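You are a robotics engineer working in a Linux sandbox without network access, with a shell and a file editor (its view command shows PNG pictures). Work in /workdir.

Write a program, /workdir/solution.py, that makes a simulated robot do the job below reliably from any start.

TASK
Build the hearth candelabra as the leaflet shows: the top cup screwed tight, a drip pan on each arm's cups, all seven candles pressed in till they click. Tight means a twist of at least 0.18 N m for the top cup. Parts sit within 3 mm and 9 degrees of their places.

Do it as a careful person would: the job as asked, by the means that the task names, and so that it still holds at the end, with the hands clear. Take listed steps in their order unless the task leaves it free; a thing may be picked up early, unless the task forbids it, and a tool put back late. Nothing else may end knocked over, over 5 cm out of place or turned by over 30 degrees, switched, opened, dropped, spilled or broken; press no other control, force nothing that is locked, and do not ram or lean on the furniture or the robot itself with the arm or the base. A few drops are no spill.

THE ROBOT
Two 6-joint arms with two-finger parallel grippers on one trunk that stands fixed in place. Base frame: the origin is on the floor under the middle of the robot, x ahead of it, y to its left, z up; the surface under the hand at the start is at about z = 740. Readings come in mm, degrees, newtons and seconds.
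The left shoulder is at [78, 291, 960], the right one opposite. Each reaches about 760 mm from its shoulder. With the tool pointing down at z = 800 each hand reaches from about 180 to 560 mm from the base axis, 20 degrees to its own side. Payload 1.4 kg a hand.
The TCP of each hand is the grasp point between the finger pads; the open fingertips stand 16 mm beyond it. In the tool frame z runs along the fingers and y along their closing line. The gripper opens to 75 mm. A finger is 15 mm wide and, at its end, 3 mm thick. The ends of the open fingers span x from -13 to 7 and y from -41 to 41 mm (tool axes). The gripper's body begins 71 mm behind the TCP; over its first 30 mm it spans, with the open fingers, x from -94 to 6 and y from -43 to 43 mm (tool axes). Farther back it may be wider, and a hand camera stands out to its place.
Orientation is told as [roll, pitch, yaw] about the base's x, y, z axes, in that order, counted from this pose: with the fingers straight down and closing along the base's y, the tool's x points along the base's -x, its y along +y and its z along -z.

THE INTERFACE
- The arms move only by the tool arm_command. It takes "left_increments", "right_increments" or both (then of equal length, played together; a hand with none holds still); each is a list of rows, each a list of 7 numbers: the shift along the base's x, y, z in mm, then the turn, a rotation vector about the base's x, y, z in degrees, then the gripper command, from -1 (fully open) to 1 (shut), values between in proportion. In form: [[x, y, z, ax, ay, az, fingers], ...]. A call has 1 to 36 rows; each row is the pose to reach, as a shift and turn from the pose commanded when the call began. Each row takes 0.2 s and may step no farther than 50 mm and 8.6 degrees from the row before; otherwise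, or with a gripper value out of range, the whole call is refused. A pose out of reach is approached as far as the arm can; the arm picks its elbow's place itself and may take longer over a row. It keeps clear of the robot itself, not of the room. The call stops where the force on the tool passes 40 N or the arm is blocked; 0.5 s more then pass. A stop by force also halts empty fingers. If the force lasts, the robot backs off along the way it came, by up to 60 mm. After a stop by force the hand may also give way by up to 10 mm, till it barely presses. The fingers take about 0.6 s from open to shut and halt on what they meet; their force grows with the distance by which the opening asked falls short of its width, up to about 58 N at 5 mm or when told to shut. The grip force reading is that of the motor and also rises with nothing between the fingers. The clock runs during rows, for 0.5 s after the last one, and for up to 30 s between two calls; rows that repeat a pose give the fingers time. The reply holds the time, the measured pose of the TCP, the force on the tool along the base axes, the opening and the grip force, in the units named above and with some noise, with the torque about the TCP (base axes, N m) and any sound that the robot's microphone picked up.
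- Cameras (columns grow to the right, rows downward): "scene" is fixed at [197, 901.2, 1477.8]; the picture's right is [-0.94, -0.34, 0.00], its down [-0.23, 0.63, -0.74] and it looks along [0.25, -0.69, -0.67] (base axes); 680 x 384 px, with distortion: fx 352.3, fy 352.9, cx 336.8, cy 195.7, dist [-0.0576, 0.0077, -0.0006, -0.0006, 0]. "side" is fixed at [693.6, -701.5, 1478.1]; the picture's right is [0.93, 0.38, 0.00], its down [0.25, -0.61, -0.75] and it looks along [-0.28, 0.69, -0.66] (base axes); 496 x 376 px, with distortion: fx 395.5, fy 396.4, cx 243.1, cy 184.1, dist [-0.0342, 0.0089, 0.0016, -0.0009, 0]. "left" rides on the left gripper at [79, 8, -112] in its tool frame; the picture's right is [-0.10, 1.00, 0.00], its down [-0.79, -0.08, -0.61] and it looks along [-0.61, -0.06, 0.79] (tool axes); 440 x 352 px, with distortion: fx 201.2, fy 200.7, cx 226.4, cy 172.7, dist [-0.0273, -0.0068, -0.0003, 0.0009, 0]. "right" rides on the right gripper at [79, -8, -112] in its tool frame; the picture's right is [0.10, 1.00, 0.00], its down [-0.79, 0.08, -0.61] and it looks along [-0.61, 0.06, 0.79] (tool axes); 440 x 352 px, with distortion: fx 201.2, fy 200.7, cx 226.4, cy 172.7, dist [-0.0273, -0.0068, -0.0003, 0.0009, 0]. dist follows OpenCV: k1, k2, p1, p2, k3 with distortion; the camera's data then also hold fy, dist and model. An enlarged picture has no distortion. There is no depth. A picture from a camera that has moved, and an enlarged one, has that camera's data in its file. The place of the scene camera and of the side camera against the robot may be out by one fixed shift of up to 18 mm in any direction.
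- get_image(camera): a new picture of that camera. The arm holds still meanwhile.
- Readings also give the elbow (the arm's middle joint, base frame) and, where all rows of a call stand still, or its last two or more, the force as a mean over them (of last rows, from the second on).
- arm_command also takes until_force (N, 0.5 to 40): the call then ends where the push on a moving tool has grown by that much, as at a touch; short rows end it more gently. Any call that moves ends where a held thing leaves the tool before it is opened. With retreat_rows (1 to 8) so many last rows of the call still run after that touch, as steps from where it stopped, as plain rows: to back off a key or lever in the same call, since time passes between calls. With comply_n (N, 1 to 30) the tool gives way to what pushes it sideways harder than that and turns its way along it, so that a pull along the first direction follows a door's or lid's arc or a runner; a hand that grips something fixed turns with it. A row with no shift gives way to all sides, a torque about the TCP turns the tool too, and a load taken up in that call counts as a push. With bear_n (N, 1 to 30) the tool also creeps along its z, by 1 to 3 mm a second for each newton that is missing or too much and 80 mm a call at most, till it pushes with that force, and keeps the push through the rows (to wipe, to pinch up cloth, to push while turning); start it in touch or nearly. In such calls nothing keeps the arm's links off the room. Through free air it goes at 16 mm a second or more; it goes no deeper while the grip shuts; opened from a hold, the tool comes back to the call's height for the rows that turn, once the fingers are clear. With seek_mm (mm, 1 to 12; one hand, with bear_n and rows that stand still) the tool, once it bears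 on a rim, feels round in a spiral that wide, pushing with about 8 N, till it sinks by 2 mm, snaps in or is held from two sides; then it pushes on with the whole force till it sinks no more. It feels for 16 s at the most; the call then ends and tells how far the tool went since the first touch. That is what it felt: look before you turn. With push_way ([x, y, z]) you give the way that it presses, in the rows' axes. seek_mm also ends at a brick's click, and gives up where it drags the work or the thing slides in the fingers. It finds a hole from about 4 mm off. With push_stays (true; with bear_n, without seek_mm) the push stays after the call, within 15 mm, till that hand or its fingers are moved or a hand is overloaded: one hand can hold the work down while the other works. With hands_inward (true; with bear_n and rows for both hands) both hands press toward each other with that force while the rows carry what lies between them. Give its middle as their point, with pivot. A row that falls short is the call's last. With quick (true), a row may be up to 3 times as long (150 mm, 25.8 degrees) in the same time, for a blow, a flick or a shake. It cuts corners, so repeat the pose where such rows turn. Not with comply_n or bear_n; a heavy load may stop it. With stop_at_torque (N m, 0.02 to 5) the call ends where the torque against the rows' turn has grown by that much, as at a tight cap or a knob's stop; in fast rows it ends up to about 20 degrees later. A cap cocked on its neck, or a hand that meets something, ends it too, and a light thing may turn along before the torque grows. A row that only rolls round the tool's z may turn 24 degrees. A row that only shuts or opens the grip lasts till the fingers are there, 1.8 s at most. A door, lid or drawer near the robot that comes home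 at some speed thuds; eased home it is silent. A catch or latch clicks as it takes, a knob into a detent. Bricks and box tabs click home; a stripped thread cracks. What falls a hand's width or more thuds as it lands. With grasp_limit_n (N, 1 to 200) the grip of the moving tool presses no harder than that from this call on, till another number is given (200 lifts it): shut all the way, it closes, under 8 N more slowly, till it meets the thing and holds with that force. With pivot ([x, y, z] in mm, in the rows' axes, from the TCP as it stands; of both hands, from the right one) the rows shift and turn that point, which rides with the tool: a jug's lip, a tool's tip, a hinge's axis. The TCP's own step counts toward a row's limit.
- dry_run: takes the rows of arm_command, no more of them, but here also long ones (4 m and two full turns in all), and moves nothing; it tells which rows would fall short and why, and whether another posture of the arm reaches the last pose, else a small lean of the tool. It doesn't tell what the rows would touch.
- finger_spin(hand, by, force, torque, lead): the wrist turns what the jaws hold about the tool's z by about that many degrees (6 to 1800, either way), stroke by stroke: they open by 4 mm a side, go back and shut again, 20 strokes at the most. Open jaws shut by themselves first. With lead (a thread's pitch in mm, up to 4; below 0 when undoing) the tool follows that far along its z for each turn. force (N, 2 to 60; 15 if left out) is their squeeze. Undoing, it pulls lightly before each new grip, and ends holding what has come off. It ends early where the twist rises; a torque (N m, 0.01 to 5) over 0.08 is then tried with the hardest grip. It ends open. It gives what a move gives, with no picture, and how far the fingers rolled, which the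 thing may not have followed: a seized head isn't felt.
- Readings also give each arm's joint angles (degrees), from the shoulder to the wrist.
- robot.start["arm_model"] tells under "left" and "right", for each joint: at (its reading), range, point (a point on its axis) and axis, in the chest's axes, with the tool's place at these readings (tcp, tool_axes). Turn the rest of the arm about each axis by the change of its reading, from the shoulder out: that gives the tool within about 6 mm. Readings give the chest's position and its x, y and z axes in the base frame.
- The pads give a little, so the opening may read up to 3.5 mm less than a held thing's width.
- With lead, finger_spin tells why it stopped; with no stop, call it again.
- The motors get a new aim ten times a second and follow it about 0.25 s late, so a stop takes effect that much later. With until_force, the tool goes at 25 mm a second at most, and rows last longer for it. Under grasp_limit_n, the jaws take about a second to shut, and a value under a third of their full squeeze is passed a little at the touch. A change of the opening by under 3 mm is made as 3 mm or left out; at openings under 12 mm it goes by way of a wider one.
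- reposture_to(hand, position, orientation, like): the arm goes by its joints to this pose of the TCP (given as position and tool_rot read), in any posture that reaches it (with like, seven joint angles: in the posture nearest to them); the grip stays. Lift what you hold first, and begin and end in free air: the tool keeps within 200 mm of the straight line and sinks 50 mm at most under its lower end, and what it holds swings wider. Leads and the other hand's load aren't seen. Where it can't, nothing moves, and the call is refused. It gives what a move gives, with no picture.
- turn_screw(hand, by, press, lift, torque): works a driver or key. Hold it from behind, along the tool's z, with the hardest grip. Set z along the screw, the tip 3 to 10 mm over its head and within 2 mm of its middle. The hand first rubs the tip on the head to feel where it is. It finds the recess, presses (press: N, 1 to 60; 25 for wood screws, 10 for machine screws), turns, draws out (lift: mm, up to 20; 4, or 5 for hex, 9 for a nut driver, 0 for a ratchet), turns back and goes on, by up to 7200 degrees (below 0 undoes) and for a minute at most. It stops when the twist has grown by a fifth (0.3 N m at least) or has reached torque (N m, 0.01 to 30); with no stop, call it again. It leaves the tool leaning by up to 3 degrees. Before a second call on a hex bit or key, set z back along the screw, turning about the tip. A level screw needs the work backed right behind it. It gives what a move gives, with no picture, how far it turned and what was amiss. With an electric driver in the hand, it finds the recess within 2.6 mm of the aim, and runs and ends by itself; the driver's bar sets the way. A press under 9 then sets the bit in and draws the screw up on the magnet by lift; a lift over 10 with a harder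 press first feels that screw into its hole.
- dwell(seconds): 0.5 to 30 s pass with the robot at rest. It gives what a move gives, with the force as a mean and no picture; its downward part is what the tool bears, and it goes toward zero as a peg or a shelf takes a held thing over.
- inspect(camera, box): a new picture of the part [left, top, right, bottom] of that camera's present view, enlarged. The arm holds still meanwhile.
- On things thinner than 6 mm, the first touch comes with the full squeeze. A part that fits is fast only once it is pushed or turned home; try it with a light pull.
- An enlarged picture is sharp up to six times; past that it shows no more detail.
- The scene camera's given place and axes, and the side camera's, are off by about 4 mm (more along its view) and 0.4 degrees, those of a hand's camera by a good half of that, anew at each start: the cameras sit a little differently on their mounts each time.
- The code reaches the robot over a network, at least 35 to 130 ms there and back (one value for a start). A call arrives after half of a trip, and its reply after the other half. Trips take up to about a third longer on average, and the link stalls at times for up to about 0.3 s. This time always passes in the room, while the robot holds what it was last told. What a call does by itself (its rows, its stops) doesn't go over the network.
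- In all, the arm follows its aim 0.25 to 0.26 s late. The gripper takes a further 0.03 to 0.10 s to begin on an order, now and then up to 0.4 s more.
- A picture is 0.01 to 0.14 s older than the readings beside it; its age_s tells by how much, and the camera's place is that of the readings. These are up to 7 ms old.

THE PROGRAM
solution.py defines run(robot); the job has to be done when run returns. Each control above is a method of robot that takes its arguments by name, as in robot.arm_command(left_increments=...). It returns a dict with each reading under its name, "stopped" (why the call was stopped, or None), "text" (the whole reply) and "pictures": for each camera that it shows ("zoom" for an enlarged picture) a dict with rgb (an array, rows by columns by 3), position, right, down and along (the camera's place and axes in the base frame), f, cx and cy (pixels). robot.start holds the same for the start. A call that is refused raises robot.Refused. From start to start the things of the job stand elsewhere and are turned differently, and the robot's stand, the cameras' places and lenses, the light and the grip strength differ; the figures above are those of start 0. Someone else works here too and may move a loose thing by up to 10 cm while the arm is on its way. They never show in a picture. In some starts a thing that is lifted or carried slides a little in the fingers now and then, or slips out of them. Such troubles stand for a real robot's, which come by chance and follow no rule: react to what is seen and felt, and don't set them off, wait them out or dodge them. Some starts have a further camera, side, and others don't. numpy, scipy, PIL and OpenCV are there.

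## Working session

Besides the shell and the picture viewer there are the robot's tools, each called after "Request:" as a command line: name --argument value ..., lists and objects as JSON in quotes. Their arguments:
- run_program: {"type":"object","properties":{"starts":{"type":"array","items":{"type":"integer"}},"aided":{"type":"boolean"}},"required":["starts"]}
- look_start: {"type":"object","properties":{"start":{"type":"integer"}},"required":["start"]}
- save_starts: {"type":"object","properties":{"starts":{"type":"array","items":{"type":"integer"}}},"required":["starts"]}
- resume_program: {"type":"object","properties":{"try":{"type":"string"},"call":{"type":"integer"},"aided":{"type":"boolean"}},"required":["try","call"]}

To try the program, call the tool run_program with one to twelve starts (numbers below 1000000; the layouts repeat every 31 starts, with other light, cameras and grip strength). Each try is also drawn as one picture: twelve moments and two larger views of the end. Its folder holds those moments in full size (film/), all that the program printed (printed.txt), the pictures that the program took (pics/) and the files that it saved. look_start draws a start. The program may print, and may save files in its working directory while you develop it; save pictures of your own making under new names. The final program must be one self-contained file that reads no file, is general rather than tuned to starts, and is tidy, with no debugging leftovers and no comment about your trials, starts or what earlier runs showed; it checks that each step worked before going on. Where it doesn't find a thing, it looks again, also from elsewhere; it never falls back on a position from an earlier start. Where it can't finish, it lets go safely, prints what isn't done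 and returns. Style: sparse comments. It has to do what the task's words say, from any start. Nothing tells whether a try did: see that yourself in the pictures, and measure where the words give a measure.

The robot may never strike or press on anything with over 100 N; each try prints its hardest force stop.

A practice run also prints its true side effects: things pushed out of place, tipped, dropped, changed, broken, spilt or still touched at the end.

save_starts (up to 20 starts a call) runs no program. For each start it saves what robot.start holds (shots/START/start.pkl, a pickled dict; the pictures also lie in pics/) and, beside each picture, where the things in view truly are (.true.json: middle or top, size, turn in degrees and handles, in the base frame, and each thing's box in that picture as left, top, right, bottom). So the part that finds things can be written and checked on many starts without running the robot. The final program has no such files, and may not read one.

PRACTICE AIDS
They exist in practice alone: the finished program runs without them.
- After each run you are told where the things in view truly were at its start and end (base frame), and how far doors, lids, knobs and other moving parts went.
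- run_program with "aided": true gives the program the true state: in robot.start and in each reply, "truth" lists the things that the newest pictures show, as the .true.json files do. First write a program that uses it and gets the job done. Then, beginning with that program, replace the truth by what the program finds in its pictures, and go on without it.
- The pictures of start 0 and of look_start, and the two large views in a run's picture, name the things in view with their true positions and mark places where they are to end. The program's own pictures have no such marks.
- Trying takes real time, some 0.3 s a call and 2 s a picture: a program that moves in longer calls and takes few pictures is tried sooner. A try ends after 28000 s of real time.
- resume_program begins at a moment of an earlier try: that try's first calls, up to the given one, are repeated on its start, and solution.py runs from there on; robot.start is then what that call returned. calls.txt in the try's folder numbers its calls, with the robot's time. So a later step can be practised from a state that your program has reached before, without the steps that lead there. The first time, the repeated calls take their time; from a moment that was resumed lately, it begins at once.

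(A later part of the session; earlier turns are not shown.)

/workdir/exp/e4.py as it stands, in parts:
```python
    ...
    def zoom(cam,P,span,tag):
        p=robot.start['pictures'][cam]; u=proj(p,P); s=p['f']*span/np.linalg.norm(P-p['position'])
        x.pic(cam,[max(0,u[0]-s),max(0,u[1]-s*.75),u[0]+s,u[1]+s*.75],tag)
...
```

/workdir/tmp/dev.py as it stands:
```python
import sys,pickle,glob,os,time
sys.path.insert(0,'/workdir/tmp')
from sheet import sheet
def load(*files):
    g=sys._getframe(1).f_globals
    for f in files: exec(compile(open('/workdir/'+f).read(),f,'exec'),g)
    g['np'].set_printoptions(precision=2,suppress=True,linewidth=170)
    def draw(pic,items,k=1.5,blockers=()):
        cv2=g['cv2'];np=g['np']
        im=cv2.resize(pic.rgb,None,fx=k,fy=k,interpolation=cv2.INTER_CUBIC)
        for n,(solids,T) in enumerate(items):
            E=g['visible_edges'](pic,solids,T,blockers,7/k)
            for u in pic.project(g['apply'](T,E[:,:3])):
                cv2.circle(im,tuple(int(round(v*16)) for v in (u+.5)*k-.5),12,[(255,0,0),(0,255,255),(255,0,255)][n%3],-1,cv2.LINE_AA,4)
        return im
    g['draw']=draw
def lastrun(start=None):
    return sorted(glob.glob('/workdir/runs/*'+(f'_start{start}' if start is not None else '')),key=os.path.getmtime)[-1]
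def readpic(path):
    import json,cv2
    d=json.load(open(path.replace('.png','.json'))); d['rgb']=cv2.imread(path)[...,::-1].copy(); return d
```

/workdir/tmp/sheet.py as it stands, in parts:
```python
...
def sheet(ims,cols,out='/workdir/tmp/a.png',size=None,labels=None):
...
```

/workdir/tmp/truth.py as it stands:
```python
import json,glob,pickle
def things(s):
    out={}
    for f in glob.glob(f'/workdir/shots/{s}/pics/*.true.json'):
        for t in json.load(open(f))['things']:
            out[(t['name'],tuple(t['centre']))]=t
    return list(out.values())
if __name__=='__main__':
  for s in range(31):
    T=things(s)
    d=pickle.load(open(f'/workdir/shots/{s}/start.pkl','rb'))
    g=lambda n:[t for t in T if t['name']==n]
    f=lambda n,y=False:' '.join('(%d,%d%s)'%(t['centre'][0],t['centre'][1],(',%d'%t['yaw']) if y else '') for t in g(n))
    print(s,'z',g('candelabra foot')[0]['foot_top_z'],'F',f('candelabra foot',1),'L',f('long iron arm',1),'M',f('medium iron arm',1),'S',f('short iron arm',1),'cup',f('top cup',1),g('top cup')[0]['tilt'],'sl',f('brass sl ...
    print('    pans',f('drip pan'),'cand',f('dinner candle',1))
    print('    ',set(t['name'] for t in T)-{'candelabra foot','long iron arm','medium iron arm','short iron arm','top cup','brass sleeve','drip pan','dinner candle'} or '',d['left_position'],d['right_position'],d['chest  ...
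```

View /workdir/start0/pics/000_scene.png

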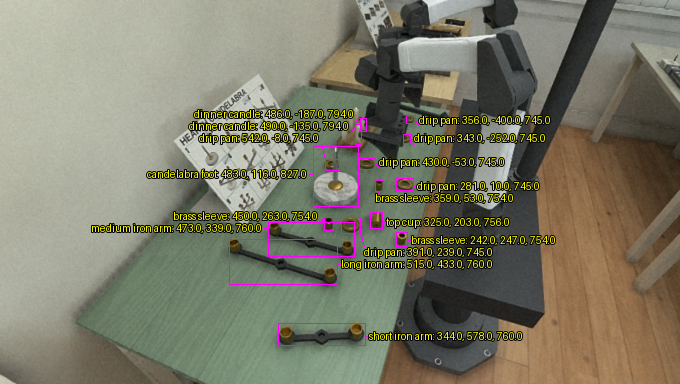

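View /workdir/start0/pics/000_side.png

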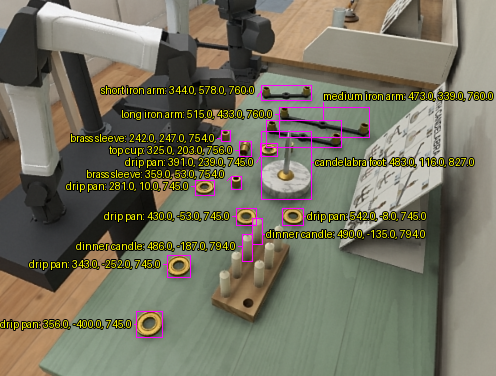

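```bash
cd /workdir && python3 tmp/truth.py | cut -c1-260 && cat shots/0/pics/*scene*.true.json | head -c 3000; ls runs/003_start9/pics runs/008_start0/pics; cat exp/e4.py; cat tmp/sheet.py
```

```text
0 z [740.0, 914.0] F (483,116,91) L (515,433,0) M (473,339,1) S (344,578,23) cup (325,203,-78) 90 sl (242,247) (450,263) (359,53) [0, 0, 0]
    pans (281,10) (430,-53) (343,-252) (391,239) (356,-400) (542,-8) cand (490,-135,-94) (486,-187,-94)
      [302.0, 151.8, 967.5] [298.2, -151.8, 968.0] [0.0, -0.1, 960.1]
1 z [740.0, 914.0] F (432,305,-7) L (330,613,-6) M (302,436,-6) S (439,524,3) cup (260,258,19) 90 sl (406,161) (544,35) (268,-36) [0, 0, 0]
    pans (337,171) (376,-218) (415,-320) (253,-177) (259,74) (230,-272) cand (473,-51,-91) (472,-103,-91)
      [306.9, 124.7, 968.1] [270.1, -442.2, 963.4] [0.0, 0.0, 960.0]
2 z [740.0, 914.0] F (518,162,92) L (479,490,11) M (437,406,1) S (442,625,11) cup (435,46,74) 90 sl (297,189) (398,183) (388,125) [0, 0, 0]
    pans (304,21) (275,-66) (228,-178) (348,-379) (394,-169) (286,-280) cand (465,-75,-74) (480,-125,-74)
      [309.0, 130.3, 967.7] [261.3, -457.8, 965.4] [0.0, -0.0, 960.0]
3 z [740.0, 914.0] F (325,230,-138) L (467,531,1) M (424,453,-5) S (366,701,-167) cup (539,335,-57) 90 sl (525,233) (339,380) (513,131) [0, 0, 0]
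    pans (456,70) (351,31) (499,-247) (586,68) (281,-125) (408,-160) cand (474,-10,-90) (474,-62,-90)
      [338.7, 209.2, 967.0] [286.0, -416.2, 964.9] [-0.0, -0.1, 959.9]
4 z [740.0, 914.0] F (454,17,-89) L (500,338,176) M (420,260,-2) S (426,480,-109) cup (400,187,96) 90 sl (505,131) (347,148) (579,5) [0, 0, 0]
    pans (278,-185) (293,-6) (357,-334) (480,-110) (488,-489) (265,-343) cand (482,-204,-94) (479,-256,-94)
      [271.5, 48.7, 967.8] [301.4, -258.9, 1020.9] [-0.1, 0.1, 960.1]
5 z [740.0, 914.0] F (496,47,-94) L (496,308,18) M (494,199,-3) S (507,519,176) cup (371,116,88) 90 sl (307,236) (665,49) (615,-87) [0, 0, 0]
    pans (417,-187) (355,-75) (388,-483) (669,-334) (442,-81) (443,-353) cand (536,-165,-93) (533,-217,-93)
      [287.8, 418.0, 964.7] [308.4, -246.9, 966.8] [-0.0, -0.1, 960.0]
6 z [740.0, 914.0] F (399,-104,2) L (339,286,10) M (336,168,-8) S (370,468,113) cup (487,53,-175) 90 sl (228,-133) (266,-41) (541,-16) [0, 0, 0]
    pans (315,-453) (401,-544) (221,-325) (200,-406) (537,-118) (621,-306) cand (420,-262,-90) (421,-314,-90)
      [313.4, 350.3, 967.9] [303.1, -330.4, 996.6] [0.0, 0.2, 960.1]
7 z [740.0, 914.0] F (470,123,-115) L (533,479,180) M (444,365,-2) S (474,618,-121) cup (335,520,143) 90 sl (424,251) (502,265) (596,50) [0, 0, 0]
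    pans (292,-299) (430,-259) (293,4) (456,-44) (321,109) (379,-167) cand (599,-66,-112) (580,-114,-112)
      [318.6, 115.0, 967.4] [301.5, -142.4, 967.1] [-0.0, 0.1, 960.0]
8 z [740.0, 914.0] F (496,3,171) L (504,266,2) M (421,174,0) S (429,423,-97) cup (547,374,67) 90 sl (604,127) (621,24) (621,179) [0, 0, 0]
    pans (355,-75) (363,-160) (348,-358) (640,-80) (357,-252) (580,-164) cand (517,-267,-110) (499,-315,-110)
      [293.7, 405.7, 966.2] [323.2, -229.6, 967.3] [0.1, -0.0, 960.1]
9 z [740.0, 914.0] F (475,64,157) L (435,259,-1) M (442,198,1) S (392,354,-178) cup (548,437,18) 90 sl (667,349) (301,-78) (298,85) [0, 0, 0]
    pans (327,-305) (470,-253) (350,-399) (542,-163) (348,-548) (539,-537) cand (545,-262,-88) (547,-314,-88)
      [274.1, 34.7, 969.1] [316.4, -289.1, 967.5] [-0.0, -0.1, 959.9]
10 z [740.0, 914.0] F (482,140,156) L (377,373,4) M (420,289,2) S (535,468,176) cup (266,175,137) 90 sl (289,-30) (402,532) (342,95) [0, 0, 0]
    pans (298,-111) (301,-479) (288,-249) (378,-12) (376,-193) (610,-153) cand (476,-88,-87) (479,-140,-87)
      [262.2, 64.1, 998.0] [329.0, -219.7, 967.7] [-0.1, 0.1, 960.0]
11 z [740.0, 914.0] F (500,66,-90) L (466,380,-3) M (449,314,0) S (546,522,-42) cup (626,264,-63) 90 sl (666,104) (297,110) (532,175) [0, 0, 0]
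    pans (367,220) (360,24) (315,-279) (459,-168) (614,-62) (360,-64) cand (546,-150,-94) (542,-202,-94)
      [267.8, 454.8, 1016.2] [350.2, -191.1, 966.6] [-0.1, 0.1, 960.1]
12 z [740.0, 914.0] F (505,199,-134) L (526,497,2) M (406,358,3) S (395,664,-13) cup (602,386,-165) 90 sl (325,232) (333,71) (329,120) [0, 0, 0]
    pans (575,29) (352,-115) (330,-319) (728,-125) (572,-310) (434,-302) cand (487,-72,-72) (503,-121,-72)
      [299.5, 147.4, 988.6] [261.1, -461.7, 965.5] [-0.0, 0.1, 960.0]
13 z [740.0, 914.0] F (518,97,68) L (432,429,7) M (347,325,174) S (373,612,-98) cup (532,-37,-30) 90 sl (258,215) (410,-45) (252,151) [0, 0, 0]
    pans (334,156) (311,-148) (364,-297) (265,64) (601,-221) (394,-138) cand (474,-110,-90) (474,-162,-90)
      [265.8, 68.0, 992.2] [251.4, -474.4, 965.1] [-0.2, -0.1, 960.1]
14 z [740.0, 914.0] F (515,90,-41) L (478,459,-4) M (466,374,4) S (404,636,127) cup (280,201,108) 90 sl (293,402) (302,-15) (303,306) [0, 0, 0]
    pans (438,257) (269,-239) (289,-408) (478,-363) (349,172) (364,-282) cand (482,-64,-99) (474,-116,-99)
      [277.5, 441.0, 1004.0] [336.9, -205.9, 968.1] [-0.1, -0.1, 960.0]
15 z [740.0, 914.0] F (485,217,171) L (519,486,-179) M (489,393,11) S (458,626,-128) cup (562,85,78) 90 sl (371,264) (293,296) (678,246) [0, 0, 0]
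    pans (320,74) (445,-147) (332,-225) (423,18) (341,-126) (397,-328) cand (557,-7,-82) (565,-58,-82)
      [307.8, 142.0, 994.3] [269.2, -455.2, 1010.8] [0.1, -0.1, 959.9]
16 z [740.0, 914.0] F (426,191,-100) L (470,398,-2) M (482,328,-3) S (560,563,13) cup (592,240,152) 90 sl (313,126) (413,456) (488,5) [0, 0, 0]
    pans (418,47) (398,-42) (493,-400) (642,25) (395,-372) (677,-65) cand (535,-112,-103) (523,-163,-103)
      [314.8, 114.4, 969.2] [265.8, -451.0, 985.3] [0.1, 0.0, 960.0]
17 z [740.0, 914.0] F (538,91,-176) L (535,391,4) M (498,304,0) S (426,500,15) cup (693,169,57) 90 sl (336,96) (660,-21) (386,139) [0, 0, 0]
    pans (680,-87) (370,-303) (632,-423) (536,-81) (465,-412) (363,-80) cand (469,-206,-55) (499,-248,-55)
      [276.8, 432.9, 964.6] [241.4, -485.7, 998.7] [-0.0, 0.1, 960.0]
18 z [740.0, 914.0] F (537,73,66) L (394,380,-1) M (514,240,-8) S (480,565,14) cup (327,85,14) 90 sl (427,434) (316,205) (243,107) [0, 0, 0]
    pans (279,-13) (472,-77) (286,-239) (401,-169) (371,-50) (270,-114) cand (536,-164,-95) (531,-216,-95)
      [316.8, 101.6, 969.2] [349.0, -192.1, 967.5] [-0.2, -0.0, 960.1]
19 z [740.0, 914.0] F (462,41,119) L (458,356,1) M (366,246,-22) S (376,532,147) cup (598,160,91) 90 sl (306,145) (627,49) (332,-66) [0, 0, 0]
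    pans (291,69) (317,-153) (352,-359) (424,-193) (473,-464) (330,-534) cand (554,-142,-111) (536,-191,-111)
      [294.2, 401.0, 965.4] [322.8, -295.5, 967.5] [-0.0, 0.2, 959.9]
20 z [740.0, 914.0] F (554,115,-94) L (459,311,0) M (516,238,-7) S (475,394,2) cup (523,492,109) 90 sl (340,414) (388,73) (302,35) [0, 0, 0]
    pans (324,-169) (383,-6) (363,-337) (429,-261) (572,-81) (560,-465) cand (513,-212,-84) (519,-264,-84)
      [281.8, 425.7, 965.0] [234.0, -494.5, 993.0] [-0.1, 0.0, 960.0]
21 z [740.0, 914.0] F (403,-140,-91) L (484,270,176) M (499,32,150) S (399,422,-135) cup (327,-9,-63) 90 sl (285,126) (269,33) (493,204) [0, 0, 0]
    pans (305,-333) (258,-95) (223,-408) (401,-408) (490,-528) (530,-184) cand (474,-269,-87) (476,-321,-87)
      [274.5, 6.7, 970.4] [294.4, -265.5, 967.0] [0.1, -0.2, 960.1]
22 z [740.0, 914.0] F (345,197,-90) L (446,477,5) M (448,407,0) S (546,604,11) cup (633,354,-41) 90 sl (520,137) (483,25) (338,622) [0, 0, 0]
    pans (372,45) (427,-298) (385,-63) (327,-147) (628,56) (336,-333) cand (509,-36,-93) (506,-88,-93)
      [268.9, 451.7, 1004.1] [306.9, -129.1, 968.1] [0.0, 0.1, 960.0]
23 z [740.0, 914.0] F (463,99,-91) L (460,430,0) M (557,364,179) S (401,574,-6) cup (364,313,-110) 90 sl (271,114) (628,178) (545,266) [0, 0, 0]
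    pans (306,-207) (470,-18) (366,-309) (363,-33) (467,-202) (561,-368) cand (564,-97,-97) (558,-149,-97)
      [269.6, 449.7, 963.5] [301.8, -141.6, 966.7] [0.1, -0.0, 959.9]
24 z [740.0, 914.0] F (534,208,-77) L (413,468,0) M (373,361,1) S (479,634,-131) cup (395,141,1) 90 sl (310,197) (337,307) (555,45) [0, 0, 0]
    pans (475,46) (362,-210) (308,-338) (609,-43) (378,73) (401,-299) cand (481,-63,-91) (479,-115,-91)
      [303.6, 136.5, 968.2] [303.5, -134.7, 968.3] [0.1, -0.1, 960.0]
25 z [740.0, 914.0] F (485,88,160) L (426,388,8) M (545,286,178) S (374,506,179) cup (593,-107,88) 90 sl (357,17) (650,77) (666,-16) [0, 0, 0]
    pans (288,168) (384,-76) (298,-60) (302,-415) (431,-297) (390,-171) cand (524,-196,-68) (543,-244,-68)
      [274.4, 440.8, 965.0] [243.3, -479.5, 964.9] [0.0, -0.1, 960.2]
26 z [740.0, 914.0] F (638,125,-53) L (480,433,0) M (505,346,1) S (486,568,-12) cup (717,327,-156) 90 sl (409,33) (512,291) (338,216) [0, 0, 0]
    pans (622,-47) (480,-397) (407,-206) (456,177) (355,145) (576,-341) cand (485,-36,-88) (487,-88,-88)
      [275.4, 439.8, 964.8] [301.0, -143.1, 1019.0] [0.0, -0.1, 960.0]
27 z [740.0, 914.0] F (497,97,84) L (471,381,8) M (564,233,-7) S (383,532,134) cup (678,134,-91) 90 sl (338,131) (618,-94) (640,29) [0, 0, 0]
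    pans (343,18) (408,-459) (564,-443) (460,-289) (345,-177) (492,-59) cand (541,-161,-94) (538,-213,-94)
      [286.3, 422.8, 993.4] [339.8, -200.7, 967.6] [0.1, 0.0, 960.2]
28 z [740.0, 914.0] F (474,250,101) L (589,482,1) M (466,676,-1) S (329,559,-7) cup (424,113,0) 90 sl (282,337) (270,182) (351,327) [0, 0, 0]
    pans (543,-201) (421,-153) (400,-356) (342,188) (277,94) (341,-19) cand (500,62,-94) (496,10,-94)
      [306.2, 247.8, 1013.7] [296.9, -402.4, 964.5] [0.2, 0.1, 959.9]
29 z [740.0, 914.0] F (459,-1,92) L (397,323,176) M (399,209,-3) S (354,461,-104) cup (343,19,63) 90 sl (601,125) (588,247) (335,-41) [0, 0, 0]
    pans (334,-285) (322,-455) (555,-452) (323,-121) (428,-128) (686,-247) cand (474,-210,-90) (474,-262,-90)
      [274.2, 13.5, 969.9] [199.7, -518.9, 968.0] [-0.0, 0.1, 960.0]
30 z [740.0, 914.0] F (558,-88,20) L (485,283,3) M (406,216,-1) S (468,454,27) cup (330,79,-8) 90 sl (419,70) (373,28) (579,89) [0, 0, 0]
    pans (319,-245) (346,-160) (431,-228) (355,-65) (416,-326) (525,-555) cand (535,-289,-89) (536,-341,-89)
      [306.2, 370.1, 967.3] [271.5, -330.6, 966.5] [0.1, 0.1, 960.0]
{"time_s": 0.0, "things": [{"name": "candelabra foot", "centre": [483.0, 116.0, 827.0], "size": [140.0, 140.0, 174.0], "yaw": 91.0, "tilt": 0, "foot_top_z": [740.0, 914.0], "box": [313, 146, 358, 206]}, {"name": "brass sleeve", "centre": [242.0, 247.0, 754.0], "size": [25.0, 25.0, 28.0], "yaw": 20.0, "tilt": 0, "foot_top_z": [740.0, 768.0], "box": [396, 232, 407, 246]}, {"name": "long iron arm", "centre": [515.0, 433.0, 760.0], "size": [306.0, 36.0, 40.0], "yaw": 0.0, "tilt": 0, "foot_top_z": [740.0, 780.0], "box": [229, 239, 337, 284]}, {"name": "brass sleeve", "centre": [450.0, 263.0, 754.0], "size": [25.0, 25.0, 28.0], "yaw": 71.0, "tilt": 0, "foot_top_z": [740.0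, 768.0], "box": [324, 217, 333, 230]}, {"name": "medium iron arm", "centre": [473.0, 339.0, 760.0], "size": [246.0, 36.0, 40.0], "yaw": 1.0, "tilt": 0, "foot_top_z": [740.0, 780.0], "box": [268, 222, 354, 256]}, {"name": "brass sleeve", "centre": [359.0, 53.0, 754.0], "size": [25.0, 25.0, 28.0], "yaw": 158.0, "tilt": 0, "foot_top_z": [740.0, 768.0], "box": [375, 180, 383, 191]}, {"name": "short iron arm", "centre": [344.0, 578.0, 760.0], "size": [186.0, 36.0, 40.0], "yaw": 23.0, "tilt": 0, "foot_top_z": [740.0, 780.0], "box": [278, 323, 365, 345]}, {"name": "drip pan", "centre": [281.0, 10.0, 745.0], "size": [52.0, 52.0, 10.0], "yaw": 154.0, "tilt": 0, "foot_top_z": [740.0, 750.0], "box": [396, 178, 413, 190]}, {"name": "drip pan", "centre": [430.0, -53.0, 745.0], "size": [52.0, 52.0, 10.0], "yaw": 163.0, "tilt": 0, "foot_top_z": [740.0, 750.0], "box": [359, 158, 375, 169]}, {"name": "drip pan", "centre": [343.0, -252.0, 745.0], "size": [52.0, 52.0, 10.0], "yaw": 151.0, "tilt": 0, "foot_top_z": [740.0, 750.0], "box": [403, 134, 410, 143]}, {"name": "drip pan", "centre": [391.0, 239.0, 745.0], "size": [52.0, 52.0, 10.0], "yaw": 92.0, "tilt": 0, "foot_top_z": [740.0, 750.0], "box": [341, 217, 360, 233]}, {"name": "drip pan", "centre": [356.0, -400.0, 745.0], "size": [52.0, 52.0, 10.0], "yaw": 13.0, "tilt": 0, "foot_top_z": [740.0, 750.0], "box": [406, 115, 415, 123]}, {"name": "drip pan", "centre": [542.0, -8.0, 745.0], "size": [52.0, 52.0, 10.0], "yaw": -50.0, "tilt": 0, "foot_top_z": [740.0, 750.0], "box": [325, 159, 339, 170]}, {"name": "top cup", "centre": [325.0, 203.0, 756.0], "size": [32.0, 32.0, 41.0], "yaw": -78.0, "tilt": 90, "foot_top_z": [740.0, 772.0], "box": [370, 212, 382, 228]}, {"name": "dinner candle", "centre": [490.0, -135.0, 794.0], "size": [20.0, 20.0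, 96.0], "yaw": -94.0, "tilt": 0, "foot_top_z": [746.0, 842.0], "box": [355, 124, 361, 144]}, {"name": "dinner candle", "centre": [486.0, -187.0, 794.0], "size": [20.0, 20.0, 96.0], "yaw": -94.0, "tilt": 0, "foot_top_z": [746.0, 842.0], "box": [360, 118, 366, 131]}]}runs/003_start9/pics:
000_left.json
000_left.png
000_right.json
000_right.png
000_scene.json
000_scene.png
000_side.json
000_side.png
001_zoom.json
001_zoom.png
002_zoom.json
002_zoom.png
003_zoom.json
003_zoom.png
004_zoom.json
004_zoom.png
005_zoom.json
005_zoom.png

runs/008_start0/pics:
000_left.json
000_left.png
000_right.json
000_right.png
000_scene.json
000_scene.png
000_side.json
000_side.png
004_zoom.json
004_zoom.png
005_zoom.json
005_zoom.png
007_zoom.json
007_zoom.png
008_zoom.json
008_zoom.png
011_left.json
011_left.png
012_zoom.json
012_zoom.png
014_left.json
014_left.png
015_zoom.json
015_zoom.png
018_left.json
018_left.png
019_zoom.json
019_zoom.png
023_zoom.json
023_zoom.png
024_zoom.json
024_zoom.png
026_zoom.json
026_zoom.png
027_zoom.json
027_zoom.png
029_zoom.json
029_zoom.png
030_zoom.json
030_zoom.png
033_zoom.json
033_zoom.png
034_zoom.json
034_zoom.png
037_zoom.json
037_zoom.png
038_zoom.json
038_zoom.png
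041_zoom.json
041_zoom.png
042_zoom.json
042_zoom.png
046_zoom.json
046_zoom.png
047_zoom.json
047_zoom.png
049_zoom.json
049_zoom.png
050_zoom.json
050_zoom.png
053_zoom.json
053_zoom.png
054_zoom.json
054_zoom.png
056_zoom.json
056_zoom.png
057_zoom.json
057_zoom.png
060_zoom.json
060_zoom.png
061_zoom.json
061_zoom.png
064_zoom.json
064_zoom.png
065_zoom.json
065_zoom.png
069_zoom.json
069_zoom.png
070_zoom.json
070_zoom.png
072_zoom.json
072_zoom.png
073_zoom.json
073_zoom.png
076_zoom.json
076_zoom.png
077_zoom.json
077_zoom.png
079_zoom.json
079_zoom.png
080_zoom.json
080_zoom.png
083_zoom.json
083_zoom.png
084_zoom.json
084_zoom.png
087_zoom.json
087_zoom.png
088_zoom.json
088_zoom.png
092_zoom.json
092_zoom.png
093_zoom.json
093_zoom.png
095_zoom.json
095_zoom.png
096_zoom.json
096_zoom.png
099_zoom.json
099_zoom.png
100_zoom.json
100_zoom.png
102_zoom.json
102_zoom.png
103_zoom.json
103_zoom.png
106_zoom.json
106_zoom.png
107_zoom.json
107_zoom.png
111_zoom.json
111_zoom.png
112_zoom.json
112_zoom.png
114_zoom.json
114_zoom.png
115_zoom.json
115_zoom.png
117_zoom.json
117_zoom.png
118_zoom.json
118_zoom.png
121_zoom.json
121_zoom.png
122_zoom.json
122_zoom.png
124_zoom.json
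124_zoom.png
125_zoom.json
125_zoom.png
128_zoom.json
128_zoom.png
129_zoom.json
129_zoom.png
132_zoom.json
132_zoom.png
def run(robot):
    x=Y(robot); h='left'
    def zoom(cam,P,span,tag):
        p=robot.start['pictures'][cam]; u=proj(p,P); s=p['f']*span/np.linalg.norm(P-p['position'])
        x.pic(cam,[max(0,u[0]-s),max(0,u[1]-s*.75),u[0]+s,u[1]+s*.75],tag)
    x.to('right',tool_pose((280,-450,980),0,0))
    P=vec(420,60,1010); c=robot.start['pictures']['side']['position']; d=unit(c-P)
    for name,ax in (('y',1),('x',0)):
        best=None
        for sg in(1,-1):
          for a in range(0,360,10):
            R=turn(d*a)@align(np.eye(3)[ax],sg*d); T=pose(P,R); m=joint_margin(joints_for(h,T))
            if R[2,2]<-.3 and (best is None or m>best[0]): best=(m,T)
        print(name,best[0]); x.to(h,best[1],3)
        T=x.T(h); zoom('side',apply(T,vec(-20,0,-90)),190,'g'+name); zoom('side',apply(T,vec(-20,0,-30)),80,'g'+name)
    for g in(-1,0,1):
        x.grip[h]=g; x.send(h,[x.Tc[h]],6); x.pic(h,tag='f'); x.pic(h,[140,100,316,240],'f')
    x.grip[h]=-1
    def look(h,P,yaw,lean,dist,tag,span=40,aim=-.25):
        T=tool_pose(np.zeros(3),yaw,lean)
        cam=T[:3,:3]@vec(79,8*SIDE[h],-112); d=T[:3,:3]@unit(vec(aim,-0.03,0.97))
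        T[:3,3]=np.array(P)-d*dist-cam
        if joint_margin(joints_for(h,T))<2: print('skip',tag,yaw,lean); return
        x.to(h,T,5)
        p=x.pic(h,[226-60,104-48,226+60,104+48],'pre'); u=proj(p,P); u=(u-[p['cx'],p['cy']])/p['f']*201.2+[226.4,172.7]; s=201*span/dist
        x.log.pop(); x.pic(h,[max(0,u[0]-s),max(0,u[1]-s*.8),u[0]+s,max(0,u[1]-s*.8)+s*1.6],tag)
    def up(h): C=x.Tc[h].copy(); C[2,3]=990; x.to(h,C)
    for tag,P in (('sleeve',(242,247,754)),('pan',(391,239,745)),('cup',(325,203,756)),('hub',(515,433,750)),('armcup',(380,433,765))):
        up(h)
        for yaw,lean in ((0,-10),(0,15),(10,38),(60,25),(-60,25),(90,0)):
            look(h,P,yaw,lean,185,tag,48 if tag=='pan' else 40)
    up(h)
    for yaw,lean in ((-30,45),(-60,40),(10,40),(-30,20)):
        look(h,(483,116,900),yaw,lean,200,'rodtop',38)
    for yaw,lean in ((-30,25),(-60,20),(10,20)):
        look(h,(483,116,820),yaw,lean,290,'foot',140); look(h,(483,116,775),yaw,lean,330,'rosette',55)
    up(h); x.to(h,tool_pose((280,400,980),0,0)); h='right'
    for yaw,lean in ((20,45),(50,40),(-10,40),(20,20)):
        look(h,(486,-187,825),yaw,lean,210,'candle',45); look(h,(505,-210,790),yaw,lean,270,'rack',150)
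    x.save()
import sys,cv2,numpy as np
def sheet(ims,cols,out='/workdir/tmp/a.png',size=None,labels=None):
    if size is None: size=(max(i.shape[1] for i in ims),max(i.shape[0] for i in ims))
    L=[]
    for n,i in enumerate(ims):
        k=min(size[0]/i.shape[1],size[1]/i.shape[0])
        j=cv2.resize(i,None,fx=k,fy=k,interpolation=cv2.INTER_CUBIC if k>1 else cv2.INTER_AREA) if abs(k-1)>1e-6 else i
        if j.ndim==2: j=np.dstack([j]*3)
        c=np.zeros((size[1],size[0],3),np.uint8); c[:j.shape[0],:j.shape[1]]=j[:size[1],:size[0]]
        if labels: cv2.putText(c,str(labels[n]),(3,14),0,0.45,(255,255,0),1,cv2.LINE_AA)
        L.append(c)
    while len(L)%cols: L.append(np.zeros_like(L[0]))
    cv2.imwrite(out,np.vstack([np.hstack(L[i:i+cols]) for i in range(0,len(L),cols)])[...,::-1])
```

```bash
cd /workdir && python3 - <<'P'
import sys; sys.path.insert(0,'tmp')
from sheet import sheet
import cv2,glob,pickle
ims=[cv2.imread(f)[...,::-1] for f in sorted(glob.glob('runs/003_start9/pics/*zoom.png'))]
print([i.shape for i in ims])
sheet(ims[:4],2,'tmp/a.png')
L=pickle.load(open('runs/008_start0/log.pkl','rb'))
print([(i,l['tag']) for i,l in enumerate(L)])
sel=[l for l in L if l['tag'] in('rodtop','foot','rosette','candle','rack','f')]
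sheet([l['pic']['rgb'] for l in sel],5,'tmp/b.png',size=(352,282),labels=[l['tag'] for l in sel])
P
```

```text
[(385, 680, 3), (385, 680, 3), (385, 680, 3), (385, 680, 3), (385, 680, 3)]Traceback (most recent call last):
  File "<stdin>", line 7, in <module>
FileNotFoundError: [Errno 2] No such file or directory: 'runs/008_start0/log.pkl'
```

View /workdir/tmp/a.png

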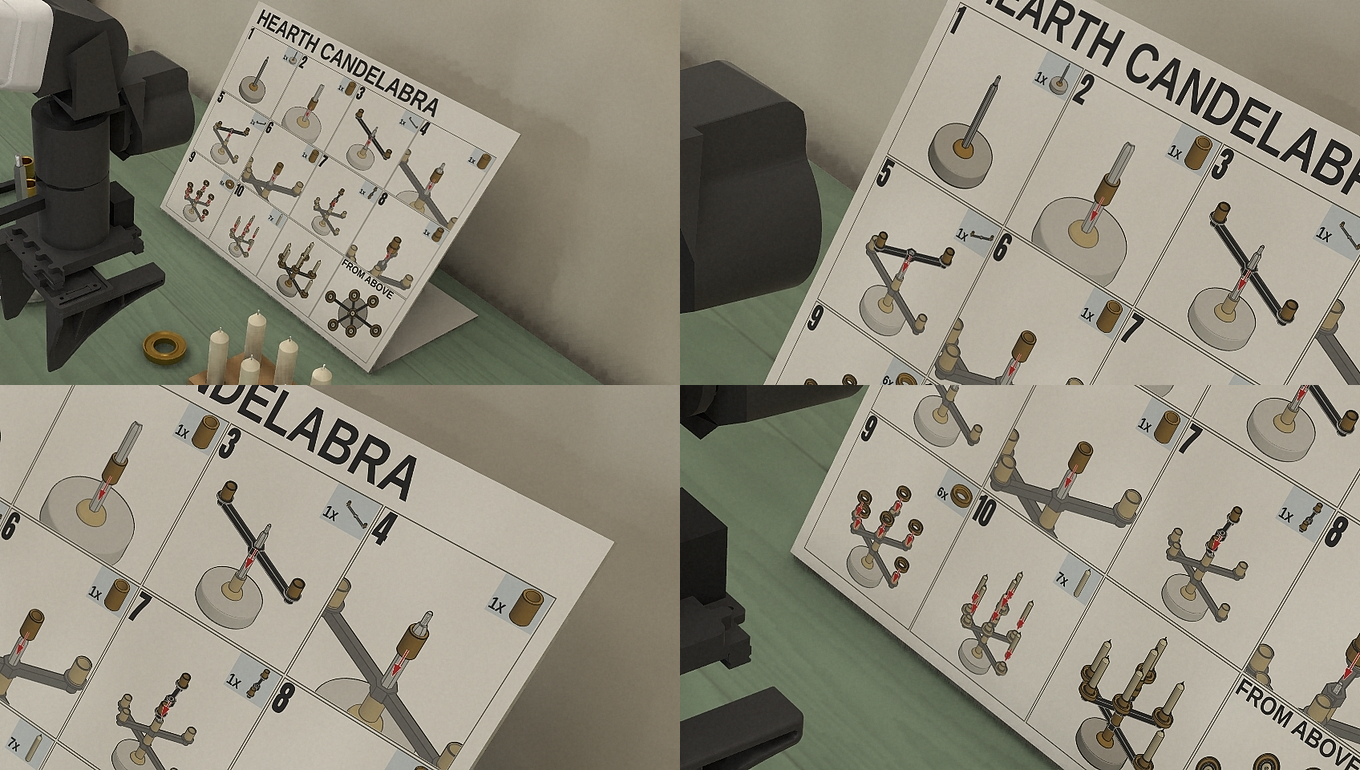

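View /workdir/tmp/b.png

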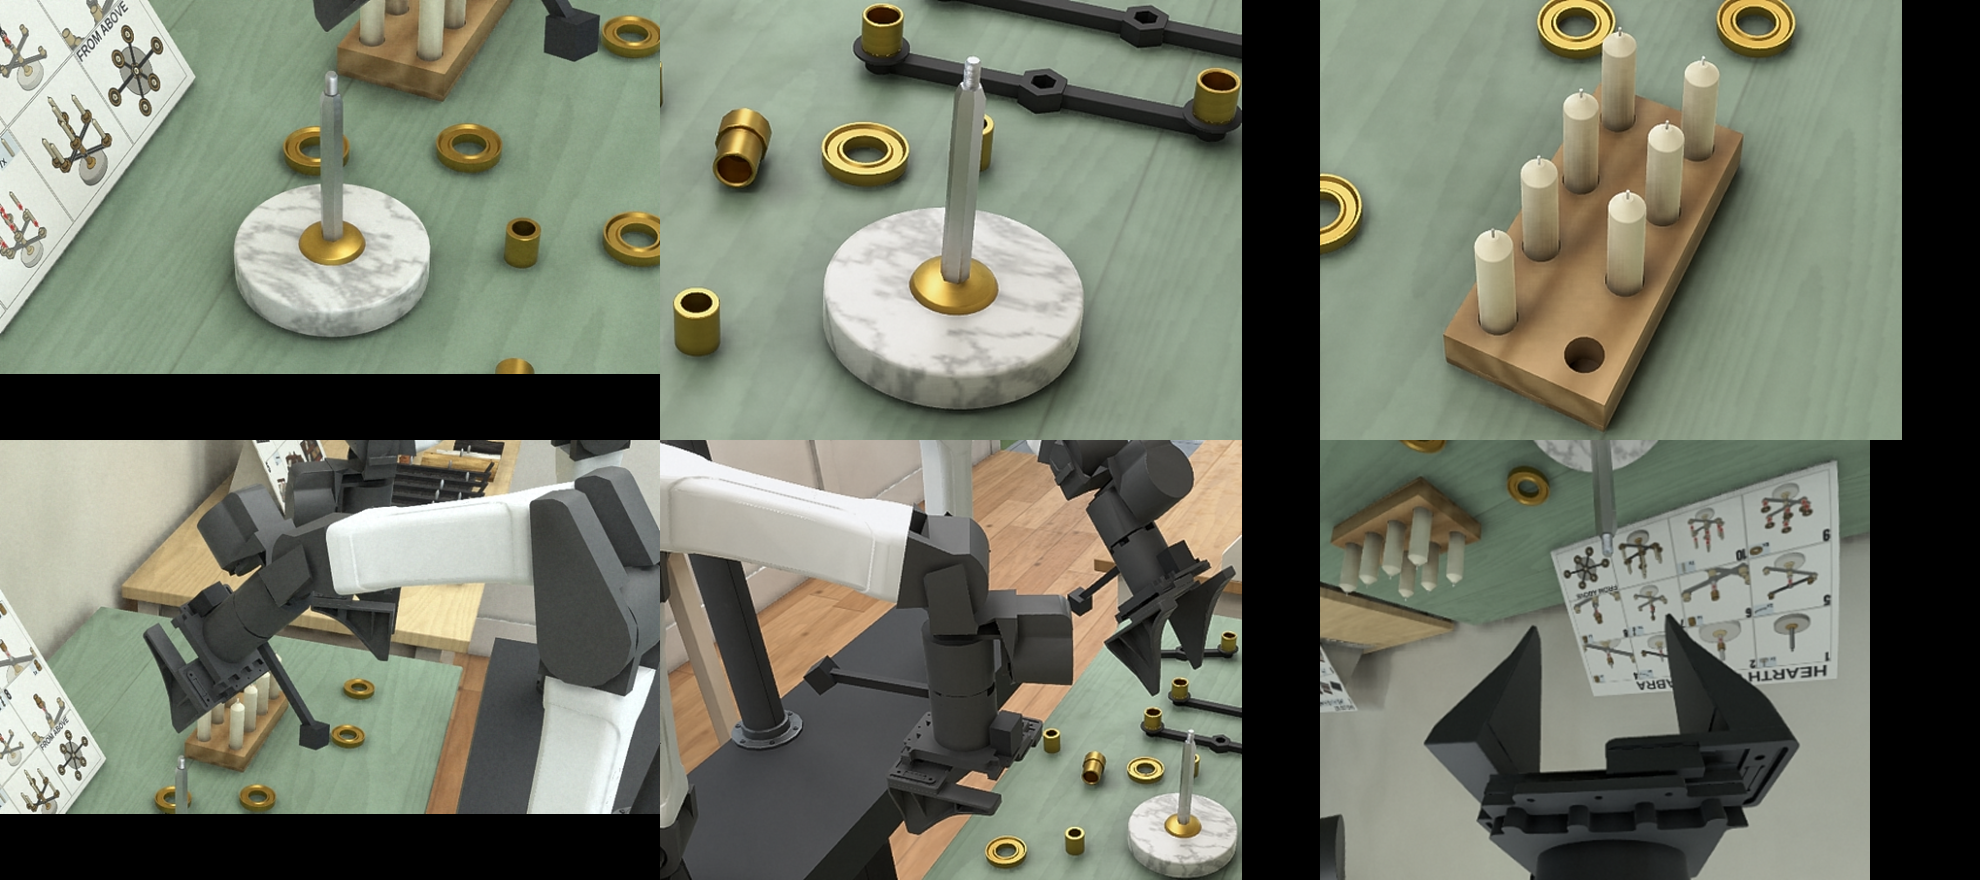

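```bash
cd /workdir && ls runs/008_start0 runs/007_start0; cat tmp/t6.py tmp/t7.py; cat runs/008_start0/calls.txt | head -20
```

```text
runs/007_start0:
calls.txt
film
film.png
pics
printed.txt
solution.py

runs/008_start0:
calls.txt
film
film.png
pics
printed.txt
solution.py
from dev import *
load('src/a_geom.py','src/b_shapes.py','src/c_vision.py','tmp/models.py','tmp/dims.py')
D=dict(D0,p_i=14,b_z=10,b_w=6,c_zb=18.5,f_z0=14,f_z1=17,t_r=15.8); M=models(D); ims=[]
def lying(p,yaw): 
    R=about('z',yaw)@about('y',90); return pose(vec(*p)-R[:,2]*20.5,R)
G={'sleeve':(range(23,43),pose((242,247,740))),'pan':(range(46,66),pose((391,239,740))),'cup':(range(69,89),lying((325,203,756),-78)),'hub':(range(92,108),pose((515,433,740))),'armcup':(range(111,130),pose((380,433,740)))}
K={'sleeve':'sl_c sl_i sl_h','pan':'p_r1 p_r2 p_z2 p_r3 p_r4 p_z4 p_i p_h','cup':'t_c t_z t_z2 t_h t_i t_r','hub':'h_i h_z b_w b_z','armcup':'c_c c_r1 c_i c_z1 c_zb f_z1 f_z0 f_r'}
extra={'armcup':[('004_start0','025',pose((368,337,740)))]}
for name,(rg,T0) in G.items():
    obs=[]
    fs=[f for i in rg for f in glob.glob(f'../runs/008_start0/pics/{i:03d}_zoom.png')]
    if name=='armcup': 
        pics=[Picture(l['pic']) for l in pickle.load(open('/workdir/runs/004_start0/log.pkl','rb')) if l['tag']=='armcup' and l['box']]
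    else: pics=[]
    for pic in pics+[Picture(readpic(f)) for f in fs]:
        if pic.f<800: continue
        if name=='armcup': T0=pose(pic.on_level(pic.size/2,765)-[0,0,25])
        S=search(pic,M[name],along_view(pic,T0,T0[:3,3],range(-20,21,5)),40)
        if not S or S[0][0]<.4: continue
        sp=5 if name=='hub' else .01
        obs.append([pic,name,refine(pic,M[name],S[0][1],tilt=5,spin=sp).T,sp])
    D=calib(obs,D,K[name].split(),models)
    print(np.array([o[2][:3,3] for o in obs]).T)
    for o in (obs[0],obs[len(obs)//2]): ims.append(draw(o[0],[(models(D)[name],o[2])]))
pickle.dump(D,open('D.pkl','wb'))
sheet(ims[2:],3,size=(600,480))
from dev import *
load('src/a_geom.py','src/b_shapes.py','src/c_vision.py','tmp/models.py','tmp/dims.py')
L=[l for l in pickle.load(open('/workdir/runs/004_start0/log.pkl','rb')) if l['box'] is not None]
class Placed:
    def __init__(s,solid,T): s.s=solid;s.T=T;s.I=inv(T)
    def contains(s,p): return s.s.contains(apply(s.I,p))
    def bounds(s):
        c=apply(s.T,np.array(list(itertools.product(*zip(*s.s.bounds()))))); return c.min(0),c.max(0)
    def edges(s,eye,step): return [np.c_[apply(s.T,e[:,:3]),e[:,3:]@s.T[:3,:3].T] for e in s.s.edges(apply(s.I,eye),step)]
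class Wire:
    def __init__(s,lines): s.l=[np.array(l,float) for l in lines]
    def contains(s,p): return np.zeros(p.shape[:-1],bool)
    def bounds(s): a=np.concatenate(s.l); return a.min(0),a.max(0)
    def edges(s,eye,step): return [segment(a,b,step) for l in s.l for a,b in zip(l,l[1:])]
def mod2(D):
    M=models(D); d=type('d',(),D)
    x,y=d.q_x,d.q_y
    M['rack']=[Bar(-x,x,y,0,d.q_z),Wire([[(s*x,-y,z),(s*x,y,z)] for s in(-1,1) for z in(0,d.q_z)])]+[Placed(M['candle'][0],pose((52*i-78,d.q_p*(j-.5),6))) for i in range(4) for j in(0,1) if (i,j)!=(3,1)]
    for w in (75,37.5,0):
        M[w]=[Wire([[(p[0],s*(w/2+p[1]),p[2]) for p in l] for s in(-1,1) for l in ([(7,d.g_a,15),(7,d.g_b,-12),(7,d.g_c,-40)],)+(([(-6.5,d.g_d,15),(-21,d.g_e,0),(-41,d.g_f,-22)],[(6,0,d.g_z),(-5.5,0,d.g_z)]) if w>10 else())])]
    return M
D=dict(pickle.load(open('D.pkl','rb')),q_x=104,q_y=52,q_z=28,q_p=52,g_a=3,g_b=7.5,g_c=17,g_d=0,g_e=0,g_f=1,g_z=16,m_h=24,o_z=26,o_z1=34,r_a=6.7,r_z0=146,r_z1=157)
M=mod2(D); obs=[]; ims=[]
for i in(7,8,9):
    pic=Picture(L[i]['pic']); T0=pose((483,116,740),about('z',91))
    S=search(pic,M['foot'],[a for y in(0,30) for a in along_view(pic,T0@pose((0,0,0),about('z',y)),T0[:3,3]+[0,0,160],range(-20,21,5))],30); obs.append([pic,'foot',S[0][1],5]); print(S[0][0],bearing(S[0][1][:3,0]))
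D=calib(obs,D,'r_a r_z0 r_z1 r_t m_h m_c o_r o_z o_r1 o_z1'.split(),mod2,reaches=(7,6,5,4,3,3,2,2,1.5))
for o in obs[::2]: ims.append(draw(o[0],[(mod2(D)['foot'],o[2])])); print(o[2][:3,3],bearing(o[2][:3,0]))
pic=Picture(L[10]['pic']); T0=pose((510,-215,740),about('z',-94))
S=search(pic,M['rack'],[T0],30); obs=[[pic,'rack',S[0][1],5]]
D=calib(obs,D,'q_x q_y q_z q_p k_z k_z1'.split(),mod2,reaches=(12,10,7,6,5,4,3,3,2,2,1.5)); ims.append(draw(pic,[(mod2(D)['rack'],obs[0][2])])); print(obs[0][2][:3,3])
X=pose((79.5,7.8,-112.2),np.array([[-0.0977,0.9952,0],[-0.7871,-0.0773,-0.612],[-0.609,-0.0598,0.7909]]).T)
obs=[]
for i,w in((12,75),(15,37.5),(19,0)):
    pic=Picture(readpic(f'../runs/008_start0/pics/0{i}_zoom.png')); pic.T=X
    obs.append([pic,w,search(pic,M[w],[np.eye(4)],8)[0][1],.3])
for o in obs:
    f=refine(o[0],M[o[1]],o[2],tilt=.3,spin=.3,prior=np.eye(4)); print(f.T[:3,3],f.support); ims.append(draw(o[0],[(M[o[1]],f.T)]))
sheet(ims,3,size=(600,480))
1 2.6 s arm_command
2 5.5 s arm_command
3 5.6 s inspect
4 5.8 s inspect
5 9.6 s arm_command
6 9.8 s inspect
7 9.9 s inspect
8 11.9 s arm_command
9 12.1 s get_image
10 12.2 s inspect
11 14.5 s arm_command
12 14.6 s get_image
13 14.7 s inspect
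14 17.0 s arm_command
15 17.1 s get_image
16 17.2 s inspect
17 18.6 s arm_command
18 22.6 s arm_command
19 22.8 s inspect
20 22.9 s inspect
```

```bash
cd /workdir && cat runs/008_start0/pics/011_left.json; echo; cat runs/008_start0/pics/012_zoom.json; echo; cat exp/e3.py; cat exp/e2.py; python3 - <<'P'
import sys; sys.path.insert(0,'tmp')
from sheet import sheet
import cv2,glob,pickle
fs=sorted(glob.glob('runs/008_start0/pics/*.png'))
sel=[f for f in fs if any(k in f for k in('011_','012_','014_','015_','018_','019_'))]
sheet([cv2.imread(f)[...,::-1] for f in sel],3,'tmp/a.png',size=(600,480),labels=[f[-12:] for f in sel])
P
```

```text
{"position": [318.4, 147.0, 1056.8], "right": [0.6656, 0.4911, 0.5619], "down": [-0.2451, -0.5672, 0.7862], "along": [0.7049, -0.6611, -0.2571], "f": 201.2, "cx": 226.4, "cy": 172.7, "fy": 200.7, "dist": [-0.0273, -0.0068, -0.0003, 0.0009, 0], "model": "radial", "age_s": 0.028}
{"position": [318.4, 147.0, 1056.8], "right": [0.6656, 0.4911, 0.5619], "down": [-0.2451, -0.5673, 0.7862], "along": [0.7049, -0.6611, -0.2572], "f": 497.9, "cx": 216.2, "cy": 182.0, "age_s": 0.044}
def run(robot):
    x=Y(robot); h='left'; out={}
    T0=tool_pose((400,120,940),-30,20); x.to(h,T0); q0=joints_for(h,T0)
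    band=vec(.42,1.6,-1.45,1.6,1.25,.72)
    def alt(a,rep=1): return np.repeat(np.array(a)*(-1.0)**np.arange(len(a)),rep)
    P={'a1.6':alt(np.linspace(1.6,.6,12)),'b1.4x2':alt(np.linspace(1.4,.6,8),2),'c2.0':alt(np.linspace(2.0,.6,16)),'d1.3x2':alt(np.linspace(1.3,.5,14),2),'e1.6long':alt(np.linspace(1.6,.4,30)),'f1.2':alt(np.linspace(1.2,.6,12)),'g1.6s':alt(np.linspace(1.6,.6,6))}
    rng=np.random.default_rng(0)
    for k,p in P.items():
        A=[];B=[]
        for i in range(10):
            q=q0+rng.uniform(-4,4,6); x.to(h,links(h,q)[2])
            x.send(h,[links(h,q+band*a)[2] for a in [*p,0]],quick=True); A.append(x.q(h)-q)
            q=q+rng.uniform(-.3,.3,6)
            x.send(h,[links(h,q+band*a)[2] for a in [*p,0]],quick=True); B.append(x.q(h)-q)
        A=np.array(A);B=np.array(B)
        print(k,'mean',B.mean(0),'sd',A.std(0),'sd2',B.std(0),'diff',(A-B).std(0))
def run(robot):
    x=X(robot); h='left'; out={}
    Tc={k:x.T(k) for k in SIDE}
    def send(h,Ts,hold=0,**k):
        rows=[[*(T[:3,3]-Tc[h][:3,3]),*rotvec_of(T[:3,:3]@Tc[h][:3,:3].T),x.grip[h]] for T in list(Ts)+[Ts[-1]]*hold]
        x.cmd(h,rows,**k); Tc[h]=Ts[-1]
    def to(h,T,hold=0):
        d=T[:3,3]-Tc[h][:3,3]; w=rotvec_of(T[:3,:3]@Tc[h][:3,:3].T); n=max(1,int(np.ceil(max(np.linalg.norm(d)/30,np.linalg.norm(w)/7))))
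        send(h,[pose(Tc[h][:3,3]+d*i/n,turn(w*i/n)@Tc[h][:3,:3]) for i in range(1,n+1)],hold)
    def rec(h): return np.r_[joints_for(h,Tc[h]),joints_for(h,x.T(h)),x.last[h+'_contact_force'],x.last[h+'_wrist_torque'],x.last['t'],x.last[h+'_joint angles']]
    T0=tool_pose((400,120,940),-30,20); to(h,T0)
    A=[rec(h)]
    for i in range(5): x.last=robot.dwell(seconds=0.5); A.append(rec(h))
    out['settle']=np.array(A)
    q0=joints_for(h,T0); A=[]
    for k in list(range(1,11))+list(range(9,-11,-1))+list(range(-9,1)):
        send(h,[links(h,q0+0.3*k*vec(1,1,-1,1,1,1))[2]]); A.append(rec(h))
    out['stair']=np.array(A); A=[]
    rng=np.random.default_rng(0)
    for i in range(8):
        q=q0+rng.uniform(-3,3,6); to(h,links(h,q)[2]); A.append(rec(h))
        amp=vec(1.0,1.0,-1.2,2.0,2.0,2.0)
        send(h,[links(h,q+amp*a)[2] for a in (1,1,-.85,-.85,.7,.7,-.55,-.55,.4,.4,-.3,-.3,.2,.2,0)]); A.append(rec(h))
    out['dither']=np.array(A); A=[]
    to('right',tool_pose((280,-400,980),0,0))
    for h in SIDE:
      n=0
      while n<36:
        s=SIDE[h]
        p=vec(rng.uniform(230,560),s*rng.uniform(-60,480),rng.uniform(940,1000) if n%2 else rng.uniform(850,1000))
        if p[2]<945 and (np.hypot(p[0]-483,p[1]-116)<230 or np.hypot(p[0]-490,p[1]+200)<200): continue
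        az=bearing(p-shoulder(h)); T=tool_pose(p,az+rng.uniform(-100,100),rng.uniform(-25,25))
        if joint_margin(joints_for(h,T))<6: continue
        c=apply(T,vec(79,8,-112)); d=T[:3,:3]@vec(-.15,0,1); g=c-d*(c[2]-740)/d[2]
        if not(280<g[0]<580 and -330<g[1]<480): continue
        C=Tc[h].copy(); 
        if C[2,3]<970: C[2,3]=970; to(h,C)
        U=T.copy(); U[2,3]=max(U[2,3],970); to(h,U); to(h,T,2)
        x.pic(h,tag='wide'); x.log[-1]['cmd']=Tc[h].copy(); n+=1
        if n%6==0:
            q=joints_for(h,T)
            for sg in (1,-1):
                to(h,links(h,q+sg*vec(3,-2,2,4,5,5))[2]); to(h,T,2); x.pic(h,tag='again'); x.log[-1]['cmd']=Tc[h].copy()
      C=Tc[h].copy(); C[2,3]=980; to(h,C); to(h,tool_pose((280,400*SIDE[h],980),0,0))
    pickle.dump(out,open('out.pkl','wb')); x.save()
```

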